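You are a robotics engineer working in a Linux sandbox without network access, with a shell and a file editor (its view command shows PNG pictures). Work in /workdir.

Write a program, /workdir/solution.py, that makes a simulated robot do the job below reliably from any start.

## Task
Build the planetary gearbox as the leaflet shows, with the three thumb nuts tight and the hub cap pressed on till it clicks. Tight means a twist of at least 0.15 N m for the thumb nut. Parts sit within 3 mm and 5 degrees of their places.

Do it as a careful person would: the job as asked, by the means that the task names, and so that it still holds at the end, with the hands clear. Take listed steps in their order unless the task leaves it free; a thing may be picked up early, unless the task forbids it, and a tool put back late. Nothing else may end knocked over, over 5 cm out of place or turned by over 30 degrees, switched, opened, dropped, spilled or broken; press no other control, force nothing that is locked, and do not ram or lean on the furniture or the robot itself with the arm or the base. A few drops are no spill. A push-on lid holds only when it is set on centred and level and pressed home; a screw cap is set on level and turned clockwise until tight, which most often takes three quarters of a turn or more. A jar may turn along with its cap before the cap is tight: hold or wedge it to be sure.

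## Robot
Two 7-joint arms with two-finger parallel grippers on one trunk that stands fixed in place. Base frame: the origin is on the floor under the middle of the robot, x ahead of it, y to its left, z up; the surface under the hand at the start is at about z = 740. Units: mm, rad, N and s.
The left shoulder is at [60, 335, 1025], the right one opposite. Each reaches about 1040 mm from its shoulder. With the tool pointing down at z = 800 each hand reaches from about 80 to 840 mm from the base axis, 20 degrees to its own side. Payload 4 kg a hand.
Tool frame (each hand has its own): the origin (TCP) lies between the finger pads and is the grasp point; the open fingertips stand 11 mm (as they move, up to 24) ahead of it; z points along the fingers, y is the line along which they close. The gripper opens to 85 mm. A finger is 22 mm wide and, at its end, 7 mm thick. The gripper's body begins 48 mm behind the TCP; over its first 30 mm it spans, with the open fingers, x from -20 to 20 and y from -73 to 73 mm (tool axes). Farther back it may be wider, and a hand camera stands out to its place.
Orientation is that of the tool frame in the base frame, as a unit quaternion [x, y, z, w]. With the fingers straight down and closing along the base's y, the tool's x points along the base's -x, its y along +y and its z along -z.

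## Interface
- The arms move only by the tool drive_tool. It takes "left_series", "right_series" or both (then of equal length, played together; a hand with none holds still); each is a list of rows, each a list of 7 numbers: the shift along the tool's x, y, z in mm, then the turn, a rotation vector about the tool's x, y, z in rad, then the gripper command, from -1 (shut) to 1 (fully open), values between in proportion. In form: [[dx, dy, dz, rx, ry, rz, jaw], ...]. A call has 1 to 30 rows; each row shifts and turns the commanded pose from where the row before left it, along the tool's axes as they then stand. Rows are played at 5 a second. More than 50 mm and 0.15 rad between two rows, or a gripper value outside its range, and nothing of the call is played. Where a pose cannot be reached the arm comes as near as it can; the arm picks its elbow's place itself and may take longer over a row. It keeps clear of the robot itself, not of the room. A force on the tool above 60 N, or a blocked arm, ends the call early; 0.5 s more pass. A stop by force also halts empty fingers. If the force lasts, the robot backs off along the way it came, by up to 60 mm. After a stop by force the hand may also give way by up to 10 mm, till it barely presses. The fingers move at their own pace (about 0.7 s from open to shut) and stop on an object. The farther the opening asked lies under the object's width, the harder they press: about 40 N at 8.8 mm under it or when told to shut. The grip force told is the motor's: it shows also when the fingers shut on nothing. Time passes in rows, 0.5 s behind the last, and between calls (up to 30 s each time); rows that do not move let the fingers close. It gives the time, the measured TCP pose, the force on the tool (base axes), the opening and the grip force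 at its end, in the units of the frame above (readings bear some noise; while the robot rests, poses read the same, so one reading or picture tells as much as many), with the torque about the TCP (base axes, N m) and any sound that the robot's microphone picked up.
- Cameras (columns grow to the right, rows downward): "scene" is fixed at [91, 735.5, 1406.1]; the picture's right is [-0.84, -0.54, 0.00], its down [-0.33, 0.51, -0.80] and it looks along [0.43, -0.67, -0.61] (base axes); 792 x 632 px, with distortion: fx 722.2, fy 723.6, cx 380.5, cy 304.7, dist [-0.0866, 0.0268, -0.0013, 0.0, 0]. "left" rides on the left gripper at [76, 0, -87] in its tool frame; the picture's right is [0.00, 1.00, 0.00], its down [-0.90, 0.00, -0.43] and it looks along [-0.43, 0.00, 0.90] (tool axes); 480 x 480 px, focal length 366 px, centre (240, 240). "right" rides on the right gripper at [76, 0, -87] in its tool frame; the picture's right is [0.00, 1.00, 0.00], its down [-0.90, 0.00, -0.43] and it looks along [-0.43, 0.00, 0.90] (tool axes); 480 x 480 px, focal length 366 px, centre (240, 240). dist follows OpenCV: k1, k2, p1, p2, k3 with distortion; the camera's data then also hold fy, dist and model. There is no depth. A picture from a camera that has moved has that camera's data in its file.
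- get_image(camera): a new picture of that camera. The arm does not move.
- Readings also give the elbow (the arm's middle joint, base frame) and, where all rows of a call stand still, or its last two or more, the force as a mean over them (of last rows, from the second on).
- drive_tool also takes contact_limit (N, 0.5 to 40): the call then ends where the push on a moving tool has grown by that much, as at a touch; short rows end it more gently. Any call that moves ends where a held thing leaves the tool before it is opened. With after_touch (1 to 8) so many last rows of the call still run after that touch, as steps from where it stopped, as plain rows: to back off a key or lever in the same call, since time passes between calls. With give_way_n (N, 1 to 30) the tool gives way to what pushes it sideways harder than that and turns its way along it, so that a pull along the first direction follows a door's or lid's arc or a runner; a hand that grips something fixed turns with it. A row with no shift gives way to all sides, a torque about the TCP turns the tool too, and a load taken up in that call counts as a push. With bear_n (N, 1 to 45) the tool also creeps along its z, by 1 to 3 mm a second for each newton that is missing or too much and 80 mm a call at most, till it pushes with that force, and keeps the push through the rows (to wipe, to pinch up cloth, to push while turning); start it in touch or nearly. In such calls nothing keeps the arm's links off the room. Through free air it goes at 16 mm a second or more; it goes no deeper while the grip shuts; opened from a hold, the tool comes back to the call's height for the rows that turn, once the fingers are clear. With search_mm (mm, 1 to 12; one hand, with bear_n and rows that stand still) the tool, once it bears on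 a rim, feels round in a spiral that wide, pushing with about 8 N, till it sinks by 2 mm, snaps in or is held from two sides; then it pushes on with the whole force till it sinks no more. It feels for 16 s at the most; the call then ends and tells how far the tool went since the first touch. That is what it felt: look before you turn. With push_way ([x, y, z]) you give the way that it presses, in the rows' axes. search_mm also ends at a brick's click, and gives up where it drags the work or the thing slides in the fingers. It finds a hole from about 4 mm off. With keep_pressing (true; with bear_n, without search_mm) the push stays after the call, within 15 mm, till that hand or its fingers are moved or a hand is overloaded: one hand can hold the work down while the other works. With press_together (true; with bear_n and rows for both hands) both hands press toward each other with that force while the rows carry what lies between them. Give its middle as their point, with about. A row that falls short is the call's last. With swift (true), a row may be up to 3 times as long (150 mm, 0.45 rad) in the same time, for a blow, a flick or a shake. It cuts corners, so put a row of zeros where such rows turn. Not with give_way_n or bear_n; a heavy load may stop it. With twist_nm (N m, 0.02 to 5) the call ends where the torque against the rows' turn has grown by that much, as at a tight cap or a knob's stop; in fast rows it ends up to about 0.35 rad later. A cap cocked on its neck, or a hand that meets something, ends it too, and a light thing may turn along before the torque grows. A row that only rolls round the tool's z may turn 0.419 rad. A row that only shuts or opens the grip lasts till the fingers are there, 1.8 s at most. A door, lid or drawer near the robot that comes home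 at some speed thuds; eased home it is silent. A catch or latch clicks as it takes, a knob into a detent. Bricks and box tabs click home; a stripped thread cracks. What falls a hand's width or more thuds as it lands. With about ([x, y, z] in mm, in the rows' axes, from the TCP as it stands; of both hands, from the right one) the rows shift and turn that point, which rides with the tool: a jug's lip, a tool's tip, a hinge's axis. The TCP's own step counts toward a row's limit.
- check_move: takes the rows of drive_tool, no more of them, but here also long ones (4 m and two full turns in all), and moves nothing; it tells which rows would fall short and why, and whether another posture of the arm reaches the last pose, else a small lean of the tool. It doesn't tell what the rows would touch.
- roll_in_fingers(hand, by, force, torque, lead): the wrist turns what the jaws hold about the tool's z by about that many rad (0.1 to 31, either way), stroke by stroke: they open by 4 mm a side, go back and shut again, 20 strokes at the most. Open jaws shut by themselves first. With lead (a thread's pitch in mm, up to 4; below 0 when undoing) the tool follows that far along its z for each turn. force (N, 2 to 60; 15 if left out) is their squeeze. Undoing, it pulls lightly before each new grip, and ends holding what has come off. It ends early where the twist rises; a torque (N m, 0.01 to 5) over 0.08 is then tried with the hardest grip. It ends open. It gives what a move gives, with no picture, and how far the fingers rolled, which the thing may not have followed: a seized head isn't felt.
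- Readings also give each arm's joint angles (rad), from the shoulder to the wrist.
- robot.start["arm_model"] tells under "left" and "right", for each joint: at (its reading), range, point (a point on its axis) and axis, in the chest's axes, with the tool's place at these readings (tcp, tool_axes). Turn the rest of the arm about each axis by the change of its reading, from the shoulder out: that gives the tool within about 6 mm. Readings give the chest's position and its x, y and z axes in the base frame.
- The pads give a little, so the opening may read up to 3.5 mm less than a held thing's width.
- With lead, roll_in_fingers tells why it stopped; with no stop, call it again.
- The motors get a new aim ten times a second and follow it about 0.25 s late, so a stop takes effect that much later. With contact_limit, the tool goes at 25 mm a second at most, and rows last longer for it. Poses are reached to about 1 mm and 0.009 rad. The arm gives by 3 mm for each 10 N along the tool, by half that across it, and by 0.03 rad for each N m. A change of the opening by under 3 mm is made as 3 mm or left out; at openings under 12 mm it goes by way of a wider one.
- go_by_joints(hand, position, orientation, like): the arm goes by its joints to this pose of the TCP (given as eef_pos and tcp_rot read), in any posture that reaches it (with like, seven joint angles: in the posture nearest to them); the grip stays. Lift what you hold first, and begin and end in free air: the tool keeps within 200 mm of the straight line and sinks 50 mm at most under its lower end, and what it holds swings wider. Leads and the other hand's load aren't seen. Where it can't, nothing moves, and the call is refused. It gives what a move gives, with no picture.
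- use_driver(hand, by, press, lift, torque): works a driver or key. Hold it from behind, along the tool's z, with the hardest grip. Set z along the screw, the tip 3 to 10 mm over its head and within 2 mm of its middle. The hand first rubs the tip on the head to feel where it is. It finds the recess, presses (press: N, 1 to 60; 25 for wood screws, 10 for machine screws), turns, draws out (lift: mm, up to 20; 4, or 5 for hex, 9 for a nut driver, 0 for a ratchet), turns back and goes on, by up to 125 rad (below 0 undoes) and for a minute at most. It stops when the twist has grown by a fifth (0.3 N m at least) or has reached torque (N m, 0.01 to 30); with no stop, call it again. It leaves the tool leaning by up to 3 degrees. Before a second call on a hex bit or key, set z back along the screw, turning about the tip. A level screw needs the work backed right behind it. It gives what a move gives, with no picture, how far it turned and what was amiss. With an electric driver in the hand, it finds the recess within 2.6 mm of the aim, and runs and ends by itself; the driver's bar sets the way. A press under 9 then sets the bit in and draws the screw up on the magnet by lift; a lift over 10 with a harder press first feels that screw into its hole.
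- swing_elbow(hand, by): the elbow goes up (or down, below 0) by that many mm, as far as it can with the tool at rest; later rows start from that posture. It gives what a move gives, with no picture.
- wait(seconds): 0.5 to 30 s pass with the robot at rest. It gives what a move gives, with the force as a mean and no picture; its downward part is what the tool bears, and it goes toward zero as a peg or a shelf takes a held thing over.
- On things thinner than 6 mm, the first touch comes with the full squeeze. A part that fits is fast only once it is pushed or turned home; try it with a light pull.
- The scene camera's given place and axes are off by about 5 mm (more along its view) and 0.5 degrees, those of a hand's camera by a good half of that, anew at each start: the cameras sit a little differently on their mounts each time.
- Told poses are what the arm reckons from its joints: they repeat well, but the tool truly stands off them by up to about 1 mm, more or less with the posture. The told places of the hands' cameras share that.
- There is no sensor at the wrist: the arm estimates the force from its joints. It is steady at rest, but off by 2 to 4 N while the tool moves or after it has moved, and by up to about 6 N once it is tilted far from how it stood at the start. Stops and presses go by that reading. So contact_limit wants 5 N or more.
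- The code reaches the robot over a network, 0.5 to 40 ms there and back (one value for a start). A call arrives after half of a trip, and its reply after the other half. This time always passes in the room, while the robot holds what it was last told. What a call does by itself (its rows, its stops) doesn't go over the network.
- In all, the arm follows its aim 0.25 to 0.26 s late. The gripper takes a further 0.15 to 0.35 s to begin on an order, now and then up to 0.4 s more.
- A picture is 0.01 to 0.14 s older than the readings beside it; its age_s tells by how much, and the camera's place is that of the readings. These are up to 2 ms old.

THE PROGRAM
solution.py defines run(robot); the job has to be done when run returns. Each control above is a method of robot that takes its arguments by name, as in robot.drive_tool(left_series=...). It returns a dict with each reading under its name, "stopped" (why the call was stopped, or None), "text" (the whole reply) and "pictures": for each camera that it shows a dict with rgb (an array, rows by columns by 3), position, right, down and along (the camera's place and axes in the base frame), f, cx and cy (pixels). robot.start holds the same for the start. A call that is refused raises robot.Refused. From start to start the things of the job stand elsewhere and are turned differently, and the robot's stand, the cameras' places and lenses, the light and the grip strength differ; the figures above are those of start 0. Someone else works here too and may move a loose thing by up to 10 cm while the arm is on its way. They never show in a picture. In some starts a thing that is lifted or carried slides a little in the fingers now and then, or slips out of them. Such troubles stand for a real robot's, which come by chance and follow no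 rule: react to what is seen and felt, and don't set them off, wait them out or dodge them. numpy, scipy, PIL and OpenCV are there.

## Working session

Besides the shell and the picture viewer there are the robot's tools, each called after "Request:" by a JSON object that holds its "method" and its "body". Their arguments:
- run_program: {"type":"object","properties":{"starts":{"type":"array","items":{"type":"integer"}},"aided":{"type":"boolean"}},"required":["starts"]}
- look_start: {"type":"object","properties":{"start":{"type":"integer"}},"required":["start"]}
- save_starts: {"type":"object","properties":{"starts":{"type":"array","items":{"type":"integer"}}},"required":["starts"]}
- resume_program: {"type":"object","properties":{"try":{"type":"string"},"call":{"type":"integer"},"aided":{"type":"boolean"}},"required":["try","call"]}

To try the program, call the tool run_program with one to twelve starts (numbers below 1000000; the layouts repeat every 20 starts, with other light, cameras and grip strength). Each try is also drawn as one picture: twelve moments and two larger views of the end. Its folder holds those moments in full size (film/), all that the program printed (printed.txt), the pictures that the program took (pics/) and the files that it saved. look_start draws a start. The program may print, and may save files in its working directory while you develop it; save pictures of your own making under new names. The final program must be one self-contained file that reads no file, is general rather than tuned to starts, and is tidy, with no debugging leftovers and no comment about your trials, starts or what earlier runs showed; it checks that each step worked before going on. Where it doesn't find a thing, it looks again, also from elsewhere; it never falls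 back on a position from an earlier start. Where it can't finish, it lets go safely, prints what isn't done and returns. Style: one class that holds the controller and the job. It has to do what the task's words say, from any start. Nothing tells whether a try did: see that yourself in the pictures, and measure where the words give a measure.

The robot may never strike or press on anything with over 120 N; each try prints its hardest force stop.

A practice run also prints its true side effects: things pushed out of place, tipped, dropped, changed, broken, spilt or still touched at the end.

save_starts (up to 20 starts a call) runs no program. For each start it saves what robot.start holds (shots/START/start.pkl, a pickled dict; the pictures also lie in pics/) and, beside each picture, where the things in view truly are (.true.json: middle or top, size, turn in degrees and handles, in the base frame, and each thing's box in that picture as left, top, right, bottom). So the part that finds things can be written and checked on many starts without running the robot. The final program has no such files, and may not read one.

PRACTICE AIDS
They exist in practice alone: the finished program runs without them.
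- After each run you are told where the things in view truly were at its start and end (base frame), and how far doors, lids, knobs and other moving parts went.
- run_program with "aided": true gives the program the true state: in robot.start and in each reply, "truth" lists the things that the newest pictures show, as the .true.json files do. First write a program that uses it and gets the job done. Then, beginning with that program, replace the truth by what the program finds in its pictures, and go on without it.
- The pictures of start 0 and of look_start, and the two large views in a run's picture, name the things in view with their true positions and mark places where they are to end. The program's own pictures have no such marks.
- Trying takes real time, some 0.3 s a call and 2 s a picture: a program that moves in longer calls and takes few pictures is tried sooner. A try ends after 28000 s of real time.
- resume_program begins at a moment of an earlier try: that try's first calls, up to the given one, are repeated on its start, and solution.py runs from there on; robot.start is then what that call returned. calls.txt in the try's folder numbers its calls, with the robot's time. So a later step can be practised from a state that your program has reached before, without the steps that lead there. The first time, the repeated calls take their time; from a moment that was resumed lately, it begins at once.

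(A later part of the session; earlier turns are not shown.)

```bash
cd /workdir && cat dev/e_survey.py
```

```text
    # ------------------------------------------------------------------ finding things

    def mask(self, view, colour):
        """The pixels of one of the parts' colours, judged against the colour of the wood."""
        red, yellow = np.moveaxis(view.hue - self.wood[view.hand], 2, 0)
        found = {"orange": (red > 0.36) & (red > 0.65 * yellow),
                 "yellow": yellow - np.maximum(red, 0) > 0.36,
                 "teal": (red < -0.45) & (yellow > red + 0.3),
                 "blue": (yellow < -0.42) & (yellow <= red + 0.3)}
        coloured = np.any(list(found.values()), axis=0)
        found["grey"] = (red + yellow < -0.2) & ~coloured
        found["wood"] = ~(coloured | found["grey"])
        return found[colour].astype(np.uint8)

    def finger_mask(self, view, margin=2.0):
        mask = np.zeros(view.light.shape, np.uint8)
        for low, high in self.finger_boxes(view.width):
            corners = self.corners(np.array(low) - margin, np.array(high) + margin)
            for side in ((1, 1, 1), (1, -1, 1)):
                pixels = self.project(view, self.carry(view.tool, corners * side))
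                cv2.fillConvexPoly(mask, cv2.convexHull(pixels.round().astype(np.int32)), 1)
        return mask

    def off_table(self, view):
        """The pixels that show the floor, a wall or the leaflet."""
        camera = self.camera(view)
        pixels = np.dstack(np.meshgrid(*map(np.arange, view.light.shape[::-1])))
        ways = (pixels - view.centre) / view.focal @ camera[:3, :2].T + camera[:3, 2]
        cells = self.cells(camera[:3, 3] + ways * (camera[2, 3] - TABLE) / np.maximum(-ways[..., 2:], 0.01))
        return (~self.top_of_table | (self.ground > BOARD_TOP + 1))[cells].astype(np.uint8)

    @staticmethod
    def centre_of(mask):
        moments = cv2.moments(mask, True)
        return np.array([moments["m10"], moments["m01"]]) / max(moments["m00"], 1)

    def blobs(self, view, colour):
        """The patches of a colour that belong to loose things on the table."""
        hidden = self.finger_mask(view) | self.off_table(view)
        mask = self.mask(view, colour) & (1 - (hidden | self.gearbox_mask(view, colour)))
        return self.patches(view, colour, mask, hidden, 3)

    @staticmethod
    def pieces(filled):
        """Shares a patch out among the three largest discs that fit into it, as it may show things that touch."""
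        depth, (rows, columns) = cv2.distanceTransform(filled, cv2.DIST_L2, 5), np.indices(filled.shape)
        gaps = []
        for _ in range(3):
            row, column = np.unravel_index(depth.argmax(), depth.shape)
            gaps.append(np.hypot(rows - row, columns - column) - depth.max())
            depth = np.minimum(depth, 1.5 * gaps[-1])
        nearest = np.argmin(gaps, axis=0)
        pieces = [filled * (nearest == k) for k in range(3)]
        return [piece for piece in pieces if 0.28 < piece.sum() / filled.sum() < 0.8]

    def patches(self, view, colour, mask, hidden, gaps):
        """The patches of a mask, closed over gaps of so many pixels, and the pieces that can be cut from them."""
        def describe(filled, cut):
            pixel = self.centre_of(filled)
            place, camera = self.on_level(view, pixel, level), self.camera(view)
            around = cv2.dilate(filled, np.ones((11, 11), np.uint8)) > filled
            light = view.light[filled > 0] / np.median(view.light[around])
            return SimpleNamespace(
                colour=colour, place=place, pixel=pixel, filled=filled, cut=cut,
                area=filled.sum() * ((place - camera[:3, 3]) @ camera[:3, 2] / view.focal) ** 2,
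                whole=not hidden[around].any(), on_wood=wood[around].mean(),
                bright=np.percentile(light, 80), dark=(light < 0.55).mean())

        mask = cv2.morphologyEx(mask, cv2.MORPH_CLOSE, np.ones((gaps, gaps), np.uint8))
        mask = cv2.morphologyEx(mask, cv2.MORPH_OPEN, np.ones((3, 3), np.uint8))
        wood, level = self.mask(view, "wood"), BOARD_TOP + (25 if colour == "blue" else 7)
        cv2.rectangle(hidden, (0, 0), hidden.shape[::-1], 1, 3)
        found = []
        for outline in cv2.findContours(mask, cv2.RETR_EXTERNAL, cv2.CHAIN_APPROX_SIMPLE)[0]:
            filled = cv2.drawContours(np.zeros_like(mask), [outline], -1, 1, -1)
            if filled.sum() > 11:
                found.append(describe(filled, False))
                if found[-1].area > 250:
                    found += [describe(piece, True) for piece in self.pieces(filled)]
        return found

    def gearbox_mask(self, view, colour="grey"):
        """The pixels where the plate and the parts on it may show this colour."""
        mask = np.zeros(view.light.shape, np.uint8)
        for name, pose in self.gearbox():
            if colour in ("grey", SHAPES[name].colour):
                mask |= self.outline_of(name, pose, view, mask.shape)
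        return cv2.dilate(mask, np.ones((7, 7), np.uint8))

    def gearbox(self):
        """The plate and the parts on it, with their poses."""
        return [] if self.plate is None else [(name, self.plate @ pose) for name, pose in [("plate", np.eye(4))] + self.built]

    def wood_map(self, views):
        """Maps of the table: the share of the views of each cell that show wood there, and whether any shows it."""
        places = self.cell_places(TABLE + 7)
        shown, seen = np.zeros((2, *MAP_SIZE), np.float32)
        for view in views:
            grid = self.project(view, places).astype(np.float32)
            clear = 1 - self.finger_mask(view, 5)
            seen += cv2.remap(clear, grid, None, cv2.INTER_NEAREST)
            shown += cv2.remap(self.mask(view, "wood") & clear & (view.light > 50), grid, None, cv2.INTER_NEAREST)
        return shown / np.maximum(seen, 1), np.minimum(seen, 1)

    def from_above(self, hand, x, ys):
        """Pictures of this hand's half of the table, from which it also learns the colour of the wood."""
        views = [self.look_at(hand, (x, SIDE[hand] * y, 1065), (0, 0, 0)) for y in ys]
        self.wood[hand] = np.median(np.vstack([v.hue[(v.light > 50) & (v.hue.sum(2) > 0.15)] for v in views]), axis=0)
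        return views

    def overview(self, hand, ahead=0.0):
        y = SIDE[hand] * self.plate[1, 3]
        return self.from_above(hand, np.clip(self.plate[0, 3] - 70 + ahead, 330, 590), (y - 60, y + 100, y + 260, y + 400))

    def survey(self, views):
        """Notes anew what lies on the half of the table that these views show."""
        self.sightings = [s for s in self.sightings if s.hand != views[0].hand] + self.note_sightings(views)
        self.chart_clutter(views, views[2].tool[:3, 3], np.array([330, 380]))

    def note_sightings(self, views):
        """Lists the patches that may be parts, each from the view that shows it best."""
        found = []
        for view in views:
            for colour in TALLEST:
                for blob in self.blobs(view, colour):
                    if blob.on_wood > 0.4 or self.from_plate(blob.place) < 15:
                        slant = np.linalg.norm(blob.place[:2] - self.camera(view)[:2, 3])
                        found.append((slant + 1000 * (not blob.whole), len(found), blob))
        kept = []
        for _, _, blob in sorted(found):
            if all(self.beside(other.place, blob.place) > 5 + 0.55 * other.area ** 0.5
                   for other in kept if (other.colour, other.cut) == (blob.colour, blob.cut)):
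                blob.filled, blob.hand, blob.not_a = None, views[0].hand, set()
                kept.append(blob)
        return kept

    def find_plate(self):
        """Looks for the plate from above, as a square with wood all round it, and notes its rough pose."""
        radius = np.hypot(*np.mgrid[-62:63, -62:63]) * MAP_CELL
        inside, outside = radius < 76, (radius > 110) & (radius < 124)
        for x, y in ((500, 0), (420, 120), (590, 120)):
            views = self.from_above("right", x, (y,)) + self.from_above("left", x, (y,))
            wood, seen = self.wood_map(views)
            score = cv2.filter2D(seen - wood, -1, inside / inside.sum()) + cv2.filter2D(wood, -1, 1.5 * outside / outside.sum())
            middle = np.array(np.unravel_index(score.argmax(), MAP_SIZE)) * MAP_CELL + MAP_CORNER
            view = min(views, key=lambda v: np.linalg.norm(self.project(v, np.r_[middle, TABLE]) - v.centre + (0, 70)))
            fit = max((self.fit("plate", self.pose((*middle, TABLE), (0, 0, angle)), [view], (9, 9, 3, 0.005, 0.005, 0.15),
                                (9, 6, 4, 3, 2, 1.5, 1, 1)) for angle in np.radians(np.arange(0, 90, 10))), key=lambda f: f.support)
            fit = self.plate_in(self.look_at(self.nearer_hand(fit.pose[:3, 3] + 150 * UP), fit.pose[:3, 3], (-10, 0, 170)), fit.pose)
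            if fit.support > SEEN + 0.05:
                self.plate = self.pose((*fit.pose[:2, 3], TABLE), (0, 0, self.yaw(fit.pose)))
                return
        raise Unfinished("the plate was not found")

    def find_board(self, side, views):
        """A parts board, first by the pattern of its pegs and then by its edges."""
        spots = np.array([b.place[:2] for b in self.sightings if b.area < 3000 and not b.cut])
        pegs = np.array(FIXTURES[side], float)
        guesses = []
        for angle in np.radians(np.arange(0, 360, 2.5)):
            turned = pegs @ self.spin(angle)[:2, :2].T
            middles = (spots[:, None] - turned).reshape(-1, 2)
            gaps = np.linalg.norm((middles[:, None] + turned)[:, :, None] - spots, axis=3).min(2)
            votes = np.exp(-0.5 * (gaps / 6) ** 2).sum(1)
            guesses.append((-votes.max(), angle, *middles[votes.argmax()]))
        fits = [self.fit("board", self.pose((x, y, TABLE), (0, 0, angle)), views, (6, 6, 0.1, 1e-4, 1e-4, 0.04),
                         (5, 4, 3, 2, 2, 1.5)) for _, angle, x, y in sorted(guesses)[:6]]
        return max(fits, key=lambda f: f.support)

    def plate_in(self, view, guess):
        """The plate's pose in one close view, trying each way that its pins may point."""
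        guess = self.fit("plate", guess, [view], (7, 7, 6, 0.008, 0.008, 0.05), (12, 9, 6, 4, 3, 2)).pose
        fits = [self.fit("plate", pose, [view], (3, 3, 3, 0.01, 0.01, 0.02), (2, 1.5, 1, 1, 1),
                         [(name, pose @ at) for name, at in self.built])
                for pose in (guess @ self.spin(k * np.pi / 2) for k in range(4))]
        return max(fits, key=lambda f: f.support)

    def solve_mount(self, hand, views, fits):
        """Works out how the camera sits on its hand, and where the plate is, from its views."""
        marks = np.array([(*p, 8) for p in SCREWS] + [(*p, 30) for p in PINS])
        seen = [self.project(view, self.carry(fit.pose, marks)) for view, fit in zip(views, fits)]
        first = self.pose((*fits[0].pose[:2, 3], TABLE), (0, 0, self.yaw(fits[0].pose)))

        def unpack(x):
            self.mount[hand] = self.nominal_mount @ self.pose(x[:3], x[3:6] / 100)
            return first @ self.pose(x[6:9], x[9:] / 100)

        def misses(x):
            points = self.carry(unpack(x), marks)
            pixels = np.concatenate([(self.project(view, points) - target).ravel() for view, target in zip(views, seen)])
            return np.r_[pixels / 0.5, x / (3, 3, 3, 0.5, 0.5, 0.5, 50, 50, 0.2, 0.15, 0.15, 50)]

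        return unpack(least_squares(misses, np.zeros(12)).x)

    def calibrate(self, hand):
        middle, side = self.plate[:3, 3], SIDE[hand]
        views, fits = [], []
        for turn, offset in ((-1.2, (-30, 0, 180)), (-1.2, (5, 0, 95)), (0, (5, 0, 95)), (1.4, (5, 0, 95))):
            view = self.look_at(hand, middle, offset, side * turn)
            fit = self.plate_in(view, fits[-1].pose if fits else self.plate)
            if fit.support > 0.4:
                views.append(view)
                fits.append(fit)
        if len(views) < 3:
            raise Unfinished("the plate could not be measured")
        self.plate = self.solve_mount(hand, views, fits)
        return views

    def outline_of(self, name, pose, view, shape, corner=(0, 0)):
        """The pixels that a part covers, in a window of that shape with that corner."""
        mask = np.zeros(shape, np.uint8)
        for hull in self.models[name].hulls:
            pixels = self.project(view, self.carry(pose, hull)) - corner
            cv2.fillConvexPoly(mask, cv2.convexHull((pixels * 8).astype(np.int32)), 1, cv2.LINE_8, 3)
        return mask

    def meet(self, views, pixels):
        """The point nearest to the rays through one pixel of each view."""
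        rays = [self.ray(view, pixel) for view, pixel in zip(views, pixels)]
        across = [np.eye(3) - np.outer(way, way) for _, way in rays]
        return np.linalg.solve(sum(across), sum(a @ eye for a, (eye, _) in zip(across, rays)))

    def attitudes(self, name):
        """Rotations that cover the ways in which a part may lie, the level ones first."""
        tilts = [0] if name in TWO_FACED else [0, 180]
        tilts += range(18, 55 if name == "ring" else 91 if name in TWO_FACED else 163, 18)
        return [self.pose(turn=np.radians(tilt) * np.array([np.cos(a), np.sin(a), 0]))
                for tilt in tilts
                for a in np.linspace(0, 2 * np.pi, max(1, round(18 * np.sin(np.radians(tilt)))), endpoint=False)]

    @staticmethod
    def turns(name):
        """Turns about a part's axis, of which one is near enough to any for a fit."""
        fold = SHAPES[name].fold
        return np.linspace(0, 2 * np.pi / max(fold, 1), {0: 1, 3: 12, 6: 6}.get(fold, 3), endpoint=False)

    def middle_of(self, name, pose):
        return self.carry(pose, self.models[name].middle)

    def other_face(self, name, pose):
        """The pose of a two-faced part with its other face taken for its foot."""
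        return pose @ self.pose((0, 0, self.models[name].height), (0, np.pi, 0))

    def jolt(self, pose, middle, shift, turn):
        """The pose after a random shift and a random turn about this middle, of about these sizes."""
        return self.pose(self.random.normal(middle, shift), self.random.normal(0, turn, 3)) @ self.pose(-middle) @ pose

    def recognise(self, name, views, blobs, others=()):
        """The part that shows as these patches in two views, however it lies among the others, or None."""
        model = self.models[name]
        middle = self.meet(views, [blob.pixel for blob in blobs])
        windows = []
        for view, blob in zip(views, blobs):
            x, y, w, h = cv2.boundingRect(blob.filled)
            windows.append((view, np.pad(blob.filled[y:y + h, x:x + w], 25), np.array([x - 25, y - 25])))

        def outlines(pose):
            return [(self.outline_of(name, pose, view, patch.shape, corner), patch, corner)
                    for view, patch, corner in windows]

        def overlap(pose):
            both, either = np.sum([((a & b).sum(), (a | b).sum()) for a, b, _ in outlines(pose)], axis=0)
            return both / either

        def centred(attitude):
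            pose = self.pose(middle) @ attitude @ self.pose(-model.middle)
            pixels = [self.centre_of(outline) + corner for outline, _, corner in outlines(pose)]
            return self.pose(middle - self.meet(views, pixels)) @ pose

        def sunk(pose):
            hull = self.carry(pose, np.vstack(model.hulls))
            return min(self.ground[self.cells(hull)].min(), BOARD_TOP) - hull[:, 2].min()

        def merit(fit):
            return (fit.support - 0.2) * fit.count ** 0.5 * (0.5 + overlap(fit.pose)) / max(sunk(fit.pose) / 3, 1)

        def refit(pose, lean, reaches):
            return self.fit(name, pose, views, (4, 4, 4, lean, lean, 0.2), reaches, others)

        def best_fits(poses, lean):
            rough = [refit(pose @ self.spin(turn), lean, (4, 3, 2, 1.5)) for pose in poses for turn in self.turns(name)]
            return sorted((refit(fit.pose, lean, (2, 1.5, 1, 1, 1, 1)) for fit in sorted(rough, key=merit)[-8:]), key=merit)

        poses = [centred(attitude) for attitude in self.attitudes(name)]
        level = [pose for pose in poses if abs(pose[2, 2]) > 0.999]
        leaning = sorted((pose for pose in poses if abs(pose[2, 2]) < 0.999), key=overlap, reverse=True)
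        best = best_fits(level + [self.pose((*middle[:2], z)) for z in (TABLE, BOARD_TOP)], 1e-3)[-1]
        plain = best.support > PLAIN and best.pose[2, 2] > 0 and overlap(best.pose) > 0.68
        free = best_fits([best.pose] + leaning[:6 if plain else None], 0.2)
        for k in range(0 if plain else 120):
            start = free[-1 - k % (6 if k < 80 else 1)].pose
            jolted = self.jolt(start, self.middle_of(name, start), 1.5 + model.radius / 25, 0.2)
            free = sorted(free + [refit(jolted, 0.2, (7, 5, 3, 2, 1.5, 1, 1, 1))], key=merit)
        if abs(free[-1].pose[2, 2]) < np.cos(LEVEL) and merit(free[-1]) > 1.05 * merit(best):
            best = free[-1]
        least_support, least_overlap = (SEEN, 0.3) if others else (MISTAKABLE.get(name, SEEN), 0.4)
        if best.support < least_support or overlap(best.pose) < least_overlap or sunk(best.pose) > 5:
            return None
        pose = self.other_face(name, best.pose) if name in TWO_FACED and best.pose[2, 2] < 0 else best.pose
        for z in (TABLE, BOARD_TOP, PEG_SHOULDER):
            if self.tilt(pose) < 0.01 and abs(pose[2, 3] - z) < 2 and self.from_plate(pose[:3, 3]) > 0:
                pose = self.fit(name, self.lifted(pose, z - pose[2, 3]), views, (1, 1, 0.3, 1e-3, 1e-3, 0.1), (1.5, 1, 1)).pose
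        return Part(name, pose, best.support, views[0].hand)

    def may_be(self, name, blob):
        """Whether a patch has the colour and the size of this part."""
        least, _, most = AREAS[name]
        return blob.colour == SHAPES[name].colour and least * blob.whole < blob.area < most

    def inspect(self, name, place, within=30.0):
        """Looks closely at a place from two sides. Returns the part if it is there."""
        hand = self.nearer_hand(place + 110 * UP)
        offsets = ((30, -35, 170), (-25, 35, 170)) if name == "ring" else ((55, -30, 95), (0, 35, 95))
        views, blobs, parts = [], [], []
        for offset in offsets:
            views.append(self.look_at(hand, place, offset))
            blobs.append([b for b in self.blobs(views[-1], SHAPES[name].colour)
                          if self.may_be(name, b) and self.beside(b.place, place) < within
                          and (name not in BRIGHT or b.bright > 1.05)])
            if not blobs[-1]:
                return None
        for first in sorted(blobs[0], key=lambda b: self.beside(b.place, place) + 12 * b.cut)[:3]:
            second = min(blobs[1], key=lambda b: self.beside(b.place, first.place) + 5 * (b.cut != first.cut))
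            parts += filter(None, [self.recognise(name, views, (first, second))])
            if parts and parts[-1].support > PLAIN:
                break
        if not parts:
            return None
        self.chart_clutter(views, place, 90, self.best(parts))
        return self.best(parts)

    def gearbox_views(self, name):
        """Two pictures of the gearbox with room for this part round it, each with the plate's pose in it."""
        views, radius = [], self.models[name].radius
        offset = (10 - 0.6 * radius, 0, 110 + 1.4 * radius)
        for turn in (0.9, -0.9):
            middle = self.carry(self.plate, (0, 0, 15))
            views.append(self.look_at(self.nearer_hand(middle + 125 * UP), middle, offset, turn))
            self.track_plate(views[-1])
            views[-1].plate = self.plate
        return views

    def changed(self, before, view):
        """The pixels in which the gearbox now looks different."""
        def looks(v):
            return np.dstack([np.log(v.light + 20) / 0.16, v.hue / 0.25])

        def marks(v):
            return self.project(v, self.carry(v.plate, [(x, y, 20) for x, y in SCREWS])).astype(np.float32)

        new, slack = looks(view), np.ones((3, 3), np.uint8)
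        old = cv2.warpPerspective(looks(before), cv2.getPerspectiveTransform(marks(before), marks(view)),
                                  view.light.shape[::-1], borderMode=cv2.BORDER_REPLICATE)
        new -= np.median(new - old, axis=(0, 1))
        return np.maximum(new - cv2.dilate(old, slack), cv2.erode(old, slack) - new).max(2) > 1

    def find_fallen(self, name, earlier):
        """Returns the part if it has come to lie on the gearbox since the earlier pictures of it."""
        views, blobs, colour = [], [], SHAPES[name].colour
        for before in earlier:
            self.reach(before.hand, self.plate @ np.linalg.inv(before.plate) @ before.tool, opening=85)
            view = self.look(before.hand)
            self.track_plate(view)
            view.plate, hidden = self.plate, self.finger_mask(view, 4)
            mask = self.changed(before, view) & self.mask(view, colour) & (1 - hidden)
            found = [b for b in self.patches(view, colour, mask, hidden, 7) if self.from_plate(b.place) < 30]
            views.append(view)
            blobs.append(max(found, key=lambda b: b.area, default=None))
            if not found or blobs[-1].area < 0.3 * AREAS[name][0]:
                return None
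        part = self.recognise(name, views, blobs, self.gearbox())
        if part and all(np.linalg.norm((part.pose - pose)[:3, 3]) > 4 for _, pose in self.gearbox()):
            self.chart_clutter(views, part.pose[:3, 3], 90, part)
            return part
        return None

    def locate(self, name):
        """Finds a loose part of this kind, and looks over the table again where it is not as noted."""
        def doubt(blob):
            unlike = blob.bright < 0.9 if name in BRIGHT else name == "bearing" and blob.dark < 0.1
            flaws = sum((not blob.whole, blob.cut, blob.hand != first))
            return abs(np.log(blob.area / AREAS[name][1])) + unlike + 0.7 * flaws

        first = "left" if name in ("bearing", "sun", "planet", "spacer") else "right"
        rounds = [(None, 0, 1.2), (first, 0, 1.5), (OTHER[first], 0, 9)]
        for hand, ahead, most_doubt in rounds + [(hand, ahead, 9) for ahead in (-110, 90) for hand in (first, OTHER[first])]:
            if hand:
                self.survey(self.overview(hand, ahead))
            for blob in sorted((b for b in self.sightings if self.may_be(name, b) and doubt(b) < most_doubt), key=doubt):
                if name not in blob.not_a:
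                    part = self.inspect(name, blob.place)
                    near = [b for b in self.sightings if b.colour == blob.colour and np.linalg.norm(b.place - blob.place) < 15]
                    for other in near:
                        other.not_a |= set(SHAPES) if part else {name}
                    if part:
                        return part
        raise Unfinished(f"no {name} was found")
```

```bash
cd /workdir && cat dev/g_pick.py dev/h_place.py
```

```text
    # ------------------------------------------------------------------ taking parts

    def tool_poses(self, grip, turns, pitches, depths, offsets):
        """Poses of the tool in a part's frame, with the middle of the band so deep between the pads."""
        attitudes = np.array([self.spin(turn) @ self.pose((0, grip.middle, np.mean(grip.band)), (0, pitch, 0)) @ DOWN @ self.spin(flip)
                              for turn in turns for pitch in pitches for flip in (0, np.pi)])
        shifts = np.array([self.pose((offset, 0, depth - self.tip(grip.width))) for depth in depths for offset in offsets])
        return (attitudes[:, None] @ shifts).reshape(-1, 4, 4)

    def rated_holds(self, part, width, tools, costs):
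        """The holds with those of these poses that come from above, for either hand, the best first."""
        tilts = np.arccos(np.clip(-tools[:, :3, 2] @ part.pose[2, :3], -1, 1))
        tools, costs = tools[tilts < 1.1], (costs + 2 * tilts ** 2)[tilts < 1.1]
        if not len(tools):
            return []
        world = part.pose @ tools
        strains = {hand: np.maximum(self.strain(hand, world), self.strain(hand, self.backed(world, APPROACH)))
                   + 0.7 * (hand != part.hand) for hand in SIDE}
        costs = costs + sum(8.0 * (np.linalg.norm((world - bad)[:, :3] * (40, 40, 40, 1), axis=(1, 2)) < 25) for bad in self.bad_grasps)
        rough = costs + self.crowding(world, self.tip_corners(width + 7))
        holds = []
        for hand in SIDE:
            keep = np.argsort(rough + strains[hand])[:300]
            for spare, cost in ((13, 0), (7, 1.5)):
                points = self.hand_points(width, width + spare)
                total = cost + self.crowding(world[keep], points) + 0.5 * self.crowding(self.backed(world[keep], 15), points)
                holds += [Hold(hand, tools[k], width, width + spare, c + costs[k] + strains[hand][k]) for k, c in zip(keep, total)]
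        return sorted(holds, key=lambda hold: hold.cost)

    def tip_corners(self, width):
        return np.array([(x, y, self.tip(width)) for x in (-11, 11) for y in (-width / 2 - 3, width / 2 + 3)])

    def straight_holds(self, part):
        """Holds along the part's axis, with which it can go straight into the gearbox."""
        grip = GRIPS[part.name]
        turns = np.radians(grip.phase + 360 / grip.fold * np.arange(grip.fold if grip.middle else grip.fold // 2))
        offsets = (0,) if grip.middle or part.name == "nut" else (0, -3, 3)
        tools = self.tool_poses(grip, turns, (0,), np.mean(grip.band) - np.array(grip.levels), offsets)
        aside = np.abs((tools[:, :3, 0] * tools[:, :3, 3]).sum(1))
        return self.rated_holds(part, grip.width, tools, 0.6 * aside + 0.4 * (tools[:, 2, 3] - tools[:, 2, 3].min()))

    def slanted_holds(self, part, lean):
        """Holds at any slant, with which the part can be set down upright (lean 0) or on its side (a right angle)."""
        grip, model = GRIPS[part.name], self.models[part.name]
        body = np.vstack([self.corners(*box) for box in HAND_BODY]) + 6 * UP
        tools, costs = [], []
        for slant in np.radians((0, 12, 24, 34, 43, 51, 57)):
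            flat = self.tool_poses(grip, (0,), (lean + slant,), np.arange(-2, 9.0), np.arange(-9, 10.0))
            back = np.linalg.inv(flat)
            band = back[:, None, :3, 3] + back[:, None, :3, 2] * (np.arange(*grip.band) + 0.5)[:, None]
            bite = ((np.abs(band[..., 0]) < 10) & (band[..., 2] < self.tip(grip.width) - 1)).sum(1)
            tips, rest = (self.carry_all(flat, points) for points in (self.tip_corners(grip.width), body))
            over_table = np.minimum(*((p[..., 0] + model.radius if lean else p[..., 2]).min(1) for p in (tips, rest)))
            cost = 8 * np.exp(-bite / 2.5) + np.maximum(1.5 - over_table, 0) + 2 * slant ** 2
            sound = (bite >= 3) & (over_table > -3) & (tips[..., 2].min(1) > grip.ledge + 0.5)
            tools.append(flat[sound])
            costs.append(cost[sound])
        turns = np.array([self.spin(np.radians(grip.phase + 360 * k / grip.fold)) for k in range(grip.fold)])
        tools = (turns[:, None] @ np.vstack(tools)).reshape(-1, 4, 4)
        return self.rated_holds(part, grip.width, tools, np.tile(np.concatenate(costs), grip.fold))

    def face_holds(self, part):
        """Holds by the two faces, with which a part that stands on its edge can be set down on its side."""
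        if part.name not in FACE_BITES:
            return []
        model, fold = self.models[part.name], GRIPS[part.name].fold
        back = model.radius + self.tip(model.height) - FACE_BITES[part.name]
        tools = [self.spin(2 * np.pi * k / fold) @ self.pose(model.middle + (0, back, 0), (np.pi / 2, 0, 0)) @ self.spin(flip)
                 for k in range(fold) for flip in (0, np.pi)]
        return self.rated_holds(part, model.height, np.array(tools), 0)

    def set_down(self, hand, name, held, lean=0.0, onward=None):
        """The best pose in which to leave a part on the table, and its cost.

        held is its pose in the hand, and onward what it costs each hand to seat it afterwards.
        """
        model, tool = self.models[name], np.linalg.inv(held)
        axis = np.cross(tool[:3, 2], UP)
        axis /= np.linalg.norm(axis) + 1e-9
        pitch = np.arccos(np.clip(-tool[2, 2], -1, 1))
        again = self.pose(model.middle, axis * (lean / 2 - pitch)) @ self.pose(-model.middle) @ tool
        resting = self.pose((0, 0, model.radius if lean else model.middle[2]), -lean * axis) @ self.pose(-model.middle)
        spots, room = self.free_spots(model.radius + 4)
        poses = np.array([self.spin(turn) @ resting for turn in np.radians(np.arange(0, 360, 30))])[:, None].repeat(len(spots), 1)
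        poses[..., :3, 3] += spots
        costs = np.tile(6 * np.exp((model.radius - room) / 18) + np.abs(spots[:, 1] - self.plate[1, 3]) / 250, len(poses))
        poses = poses.reshape(-1, 4, 4)
        costs += np.maximum(self.strain(hand, poses @ tool), self.strain(hand, self.lifted(poses @ tool, 60)))
        costs += np.min([self.strain(other, poses @ again @ self.spin(flip)) + (onward or {}).get(other, 0)
                         for other in SIDE for flip in (0, np.pi)], axis=0)
        keep = np.argsort(costs)[:80]
        width = GRIPS[name].width
        costs = costs[keep] + self.crowding(self.lifted(poses[keep] @ tool, 5), self.hand_points(width, width + 10))
        return poses[keep[costs.argmin()]], costs.min()

    def plans(self, part, seat):
        """The ways to bring the part to its seat, or first to a better place, the best first."""
        def some(holds, count, every=1):
            return [hold for hand in SIDE for hold in [h for h in holds if h.hand == hand][:count * every:every]]

        plans = []
        if self.tilt(part.pose) < LEVEL:
            for hold in some(self.straight_holds(part), 16):
                target, cost = self.placing(hold.hand, seat, np.linalg.inv(hold.tool))
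                plans.append(Plan(hold.cost + cost, part, hold, self.plate @ target, True))
        if min((plan.cost for plan in plans), default=np.inf) > 8:
            grip, lying = GRIPS[part.name], self.tilt(part.pose) > 1.2
            tools = self.tool_poses(grip, np.radians([grip.phase]), (0,), (np.mean(grip.band) - grip.levels[0],), (0,))
            onward = {hand: min(self.placing(hand, seat, np.linalg.inv(tool))[1] for tool in tools) for hand in SIDE}
            ways = [(part, self.slanted_holds(part, 0), 0), (part, self.face_holds(part), np.pi / 2)]
            if lying:
                ways.append((part, self.slanted_holds(part, np.pi / 2), np.pi / 2))
            if lying and part.name in TWO_FACED:
                flipped = part._replace(pose=self.other_face(part.name, part.pose))
                ways.append((flipped, self.slanted_holds(flipped, 0), 0))
            for seen_as, holds, lean in ways:
                for hold in some(holds, 6, 10):
                    goal, cost = self.set_down(hold.hand, part.name, np.linalg.inv(hold.tool), lean, onward)
                    plans.append(Plan(hold.cost + cost + (20 if lean else 6), seen_as, hold, goal, False))
        return sorted(plans, key=lambda plan: plan.cost)

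    def choose_plan(self, part, seat):
        """The best plan that the arm can follow."""
        for plan in self.plans(part, seat):
            hand, grasp, release = plan.hold.hand, plan.part.pose @ plan.hold.tool, plan.goal @ plan.hold.tool
            above = self.lifted(release, max(TABLE + HOVER - plan.goal[2, 3], 15))
            if self.within_reach(hand, self.backed(grasp, APPROACH), grasp, self.lifted(grasp, 60), above, release):
                return plan
        self.set_posture("left")
        self.set_posture("right")
        raise Setback(f"the {part.name} is out of reach")

    def check_hold(self, hand):
        if self.held and self.held.hand == hand and abs(self.width(hand) - self.held.width) > 3.5:
            name, self.held = self.held.name, None
            raise Setback(f"the {name} is not in the fingers")

    def touch_limit(self, hand):
        """The push that ends a careful move, before it would shift a held part in the fingers."""
        return float(np.clip(0.3 * self.reading[hand + "_grasp_force"], 7, 9)) if self.held else 9.0

    def pick(self, part, hold):
        """Takes the part after a last look at it. Returns whether the hand holds it."""
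        hand = hold.hand
        self.bad_grasps.append(part.pose @ hold.tool)
        views = [] if hand == part.hand else [self.look_at(hand, self.middle_of(part.name, part.pose), (55, -30, 95))]
        if not self.reach(hand, self.backed(part.pose @ hold.tool, APPROACH), opening=hold.opening):
            return False
        views.append(self.look(hand))
        slack = (1, 1, 0.2 if hand == part.hand else 0.8, 0.005, 0.005, 0.03)
        fit = self.best(self.fit(part.name, self.pose((x, y, 0)) @ part.pose, views, slack, (3, 2, 1.5, 1), self.gearbox())
                        for x in (0, -1.5, 1.5) for y in (0, -1.5, 1.5))
        if fit.support < 0.6 * part.support:
            return False
        tool = fit.pose @ hold.tool
        if not self.move(hand, self.backed(tool, APPROACH - 3), tool, step=6, contact_limit=self.touch_limit(hand)):
            self.move(hand, opening=max(hold.width - 12, 0), rest=1)
        if abs(self.width(hand) - hold.width) > 3:
            self.let_go(hand, hold.opening)
            return False
        self.bad_grasps.pop()
        self.held = SimpleNamespace(hand=hand, name=part.name, width=hold.width, pose=np.linalg.inv(self.tool(hand)) @ fit.pose)
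        self.held.pose[1, 3] = np.linalg.inv(hold.tool)[1, 3]
        around = np.linalg.norm(self.cell_places(0)[..., :2] - part.pose[:2, 3], axis=2) < self.models[part.name].radius + 6
        self.clutter[around] = TABLE + 20
        self.move(hand, self.lifted(tool, 8), self.lifted(tool, 24), step=8)
        return True

    def let_go(self, hand, opening):
        self.held = None
        self.move(hand, opening=opening, rest=1)
        self.move(hand, self.backed(self.aim[hand], 10), self.backed(self.aim[hand], APPROACH), step=20)

    def measure_held(self, view):
        """Brings the held part's pose in the hand up to date, also where it has slid in the fingers."""
        name, guess, others = self.held.name, view.tool @ self.held.pose, self.gearbox()
        best = self.fit(name, guess, [view], (1, 0.5, 0.3, 0.005, 0.01, 0.1), (4, 3, 2, 1.5, 1, 1), others, view.tool)
        slid = self.best(self.fit(name, self.lifted(guess, z), [view], (1, 0.5, 3, 0.01, 0.15, 0.1),
                                  (6, 4, 3, 2, 1.5, 1, 1), others, view.tool) for z in (-7, -3, 0, 3))
        if slid.support > 1.12 * best.support:
            best = slid
        if best.support < SEEN - 0.05:
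            raise Setback(f"the {name} does not lie well in the fingers")
        self.held.pose = np.linalg.inv(view.tool) @ best.pose
        return best

    def put_down(self, hand, goal):
        """Sets the held part down in this pose, by feel."""
        if self.reach(hand, self.lifted(goal @ np.linalg.inv(self.held.pose), 20)):
            tool = goal @ np.linalg.inv(self.held.pose)
            self.move(hand, *(self.lifted(tool, z) for z in (6, 4, 2, 0.5, -1, -2.5, -4)), step=4, contact_limit=7)
            self.let_go(hand, self.held.width + 10)
        else:
            raise Setback("the free place is out of reach")

    # ------------------------------------------------------------------ fitting parts

    def phase(self, seat):
        """How the part has to be turned on the plate to mesh with those that are there."""
        gears = [(np.arctan2(pose[1, 3], pose[0, 3]), self.yaw(pose)) for name, pose in self.built if name == "planet"]
        sun = next((self.yaw(pose) for name, pose in self.built if name == "sun"), 0.0)
        if seat.name == "planet":
            return 2 * np.arctan2(seat.y, seat.x) - sun + np.pi / 12
        if seat.name == "ring":
            return np.angle(sum(np.exp(36j * (at + (turn - at) / 3 + np.pi / 36)) for at, turn in gears)) / 36
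        return 0.0

    def placing(self, hand, seat, held):
        """The best of the poses in the plate's frame that seat the part, and its cost."""
        count = {"planet": 12, "spider": 3}.get(seat.name, 36)
        phase = self.phase(seat)
        targets = np.array([self.pose((seat.x, seat.y, seat.z), (0, 0, phase + 2 * np.pi * k / count)) for k in range(count)])
        tools = targets @ np.linalg.inv(held)
        across = tools[:, :2, 3] if GRIPS[seat.name].middle else tools[:, :2, 1]
        askew = self.wrap(np.degrees(np.arctan2(across[:, 1], across[:, 0])) - seat.across, seat.period or 1)
        world = self.plate @ tools
        body = self.hand_points(20, 20)
        costs = (askew / 12) ** 2 + self.strain(hand, self.lifted(world, max(HOVER - seat.z, 10))) + self.crowding(world, body[body[:, 2] < -45])
        return targets[costs.argmin()], costs.min()

    def track_plate(self, view, others=()):
        """Brings the plate's pose up to date as this view has it. Returns whether it was seen."""
        others = self.gearbox()[1:] + list(others)
        fit = self.fit("plate", self.plate, [view], (1.5, 1.5, 0.7, 0.002, 0.002, 0.01), (4, 3, 2, 1.5, 1, 1), others)
        if fit.support < 0.55:
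            wide = self.fit("plate", self.plate, [view], (6, 6, 0.7, 0.002, 0.002, 0.08), (14, 10, 7, 5, 3, 2, 1.5, 1, 1), others)
            fit = max(fit, wide, key=lambda f: f.support)
        if fit.support > SEEN + 0.05:
            self.plate = fit.pose
        return fit.support > SEEN + 0.05

    def gap(self, hand, target):
        """How far the held part still stands above its seat."""
        return (self.tool(hand) @ self.held.pose - self.plate @ target)[2, 3]

    def over(self, target, z):
        """The tool's pose with the held part's foot at this height over the plate's underside."""
        return self.lifted(self.plate @ target @ np.linalg.inv(self.held.pose), z - target[2, 3])

    def sight(self, hand, seat, target):
        """Measures the held part and the plate in one picture. Returns the part's target."""
        view = self.look(hand)
        self.measure_held(view)
        if not self.track_plate(view, [(seat.name, view.tool @ self.held.pose)]):
            raise Setback("the plate is not where it was")
        if seat.name not in ("planet", "ring", "spider"):
            target = target @ self.spin(self.yaw(np.linalg.inv(self.plate @ target) @ view.tool @ self.held.pose))
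        return target

    def lower(self, hand, seat, target):
        """Lowers the held part till it touches, slowly where it enters and where it ends."""
        levels = np.r_[np.arange(seat.entry + 1, seat.entry - 5, -1.5), seat.z + np.arange(7.5, -4, -1.5)]
        levels = np.unique(levels[levels < seat.z + self.gap(hand, target)].round(1))[::-1]
        self.move(hand, *(self.over(target, z) for z in levels), step=4, contact_limit=self.touch_limit(hand))

    def wriggle(self, hand, seat, target):
        """Turns a toothed part under a light push till it drops in."""
        stuck = self.gap(hand, target)
        for angle in WRIGGLES.get(seat.name, ()):
            target = target @ self.spin(angle)
            self.move(hand, self.over(target, seat.z + self.gap(hand, target)), rest=2, bear_n=6)
            if self.gap(hand, target) < stuck - 2.5:
                return self.lower(hand, seat, target)

    def insert(self, hand, seat):
        """Brings the held part to its seat and leaves it there."""
        target, _ = self.placing(hand, seat, self.held.pose)
        if seat.name == "nut":
            target = target @ self.spin(self.stroke_start(hand, seat) - self.wrist_turn(hand, self.over(target, HOVER))[2])
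        if not self.reach(hand, self.over(target, max(HOVER, seat.entry + 10))):
            raise Setback("the gearbox is out of reach")
        for attempt, nudge in enumerate(NUDGES):
            target = self.sight(hand, seat, target)
            aim = self.pose(self.plate[:3, :3].T @ self.tool(hand)[:3, :3] @ (*nudge, 0)) @ target
            if not attempt:
                self.move(hand, self.over(aim, max(HOVER - 6, seat.entry + 3)))
            self.steer(hand, self.over(aim, seat.entry + 3), step=5, contact_limit=self.touch_limit(hand))
            self.lower(hand, seat, aim)
            if self.gap(hand, target) > seat.play and (attempt or seat.name == "wheel"):
                self.wriggle(hand, seat, aim)
            if self.gap(hand, target) < seat.play and self.gap(hand, self.sight(hand, seat, target)) < seat.play + 0.7:
                break
            self.move(hand, self.lifted(self.aim[hand], seat.entry + 5 - seat.z - self.gap(hand, target)), step=5, rest=1)
        else:
            raise Setback(f"the {seat.name} does not go home")
        width, self.held = self.held.width, None
        if seat.name == "nut":
            self.stroke(hand, STROKE)
        self.let_go(hand, width + 8)

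    def view_seat(self, seat):
        """A picture of the gearbox from above this seat. The plate is found anew if it has moved."""
        for _ in range(3):
            place = self.carry(self.plate, (seat.x, seat.y, seat.z))
            hand = self.nearer_hand(place + 95 * UP)
            turn = np.clip(self.wrist_turn(hand, self.aim[hand])[2], -1.2, 1.2)
            view = self.look_at(hand, place, (-10, 0, 95), turn)
            if self.track_plate(view):
                return view
            self.find_plate()
        raise Unfinished("the plate could not be measured")

    def follow_gears(self, view):
        """Notes how the sun and the planets are turned."""
        for k, (name, pose) in enumerate(self.built):
            if name in ("sun", "planet"):
                others = self.gearbox()
                _, at = others.pop(k + 1)
                fit = max((self.fit(name, at @ self.spin(a), [view], (0.3, 0.3, 0.3, 0.003, 0.003, 0.1), (3, 2, 1.5, 1), others)
                           for a in (0, -0.17, 0.17)), key=lambda f: f.support)
                self.built[k] = name, self.pose(pose[:3, 3], (0, 0, self.yaw(np.linalg.inv(self.plate) @ fit.pose)))

    def review(self, seat):
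        """Looks whether the part sits in its seat, and notes it as built if so. Returns it if it is stuck above."""
        def support(fit):
            if seat.name != "spacer":
                return fit.support
            top = self.carry(fit.pose, np.c_[self.polygon(5.8), np.full(72, 18)])
            column, row = self.project(view, top).round().astype(int).clip(0, len(view.light) - 1).T
            return fit.support * min(self.mask(view, "grey")[row, column].mean() / 0.7, 1) ** 2

        view = self.view_seat(seat)
        turns = (0,) if seat.name == "spider" else self.turns(seat.name)
        fits = [self.fit(seat.name, self.plate @ self.pose((seat.x, seat.y, z), (0, 0, self.phase(seat) + turn)), [view],
                         (0.5, 0.5, 2, 0.03, 0.03, 0.1), (3, 2, 1.5, 1, 1), self.gearbox())
                for z in np.arange(seat.z, seat.entry + 4, 3.5) for turn in turns]
        best = max(fits, key=support)
        seated = max((f for f in fits if f.pose[2, 3] - self.plate[2, 3] < seat.z + seat.play + 0.5), key=support, default=None)
        if seated and support(seated) > max(SEEN, 0.85 * support(best)):
            self.built.append((seat.name, self.pose((seat.x, seat.y, seat.z), (0, 0, self.yaw(np.linalg.inv(self.plate) @ seated.pose)))))
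            best = None
        self.follow_gears(view)
        if best and support(best) > SEEN + 0.1:
            return Part(seat.name, best.pose, best.support, view.hand)
        return None
```

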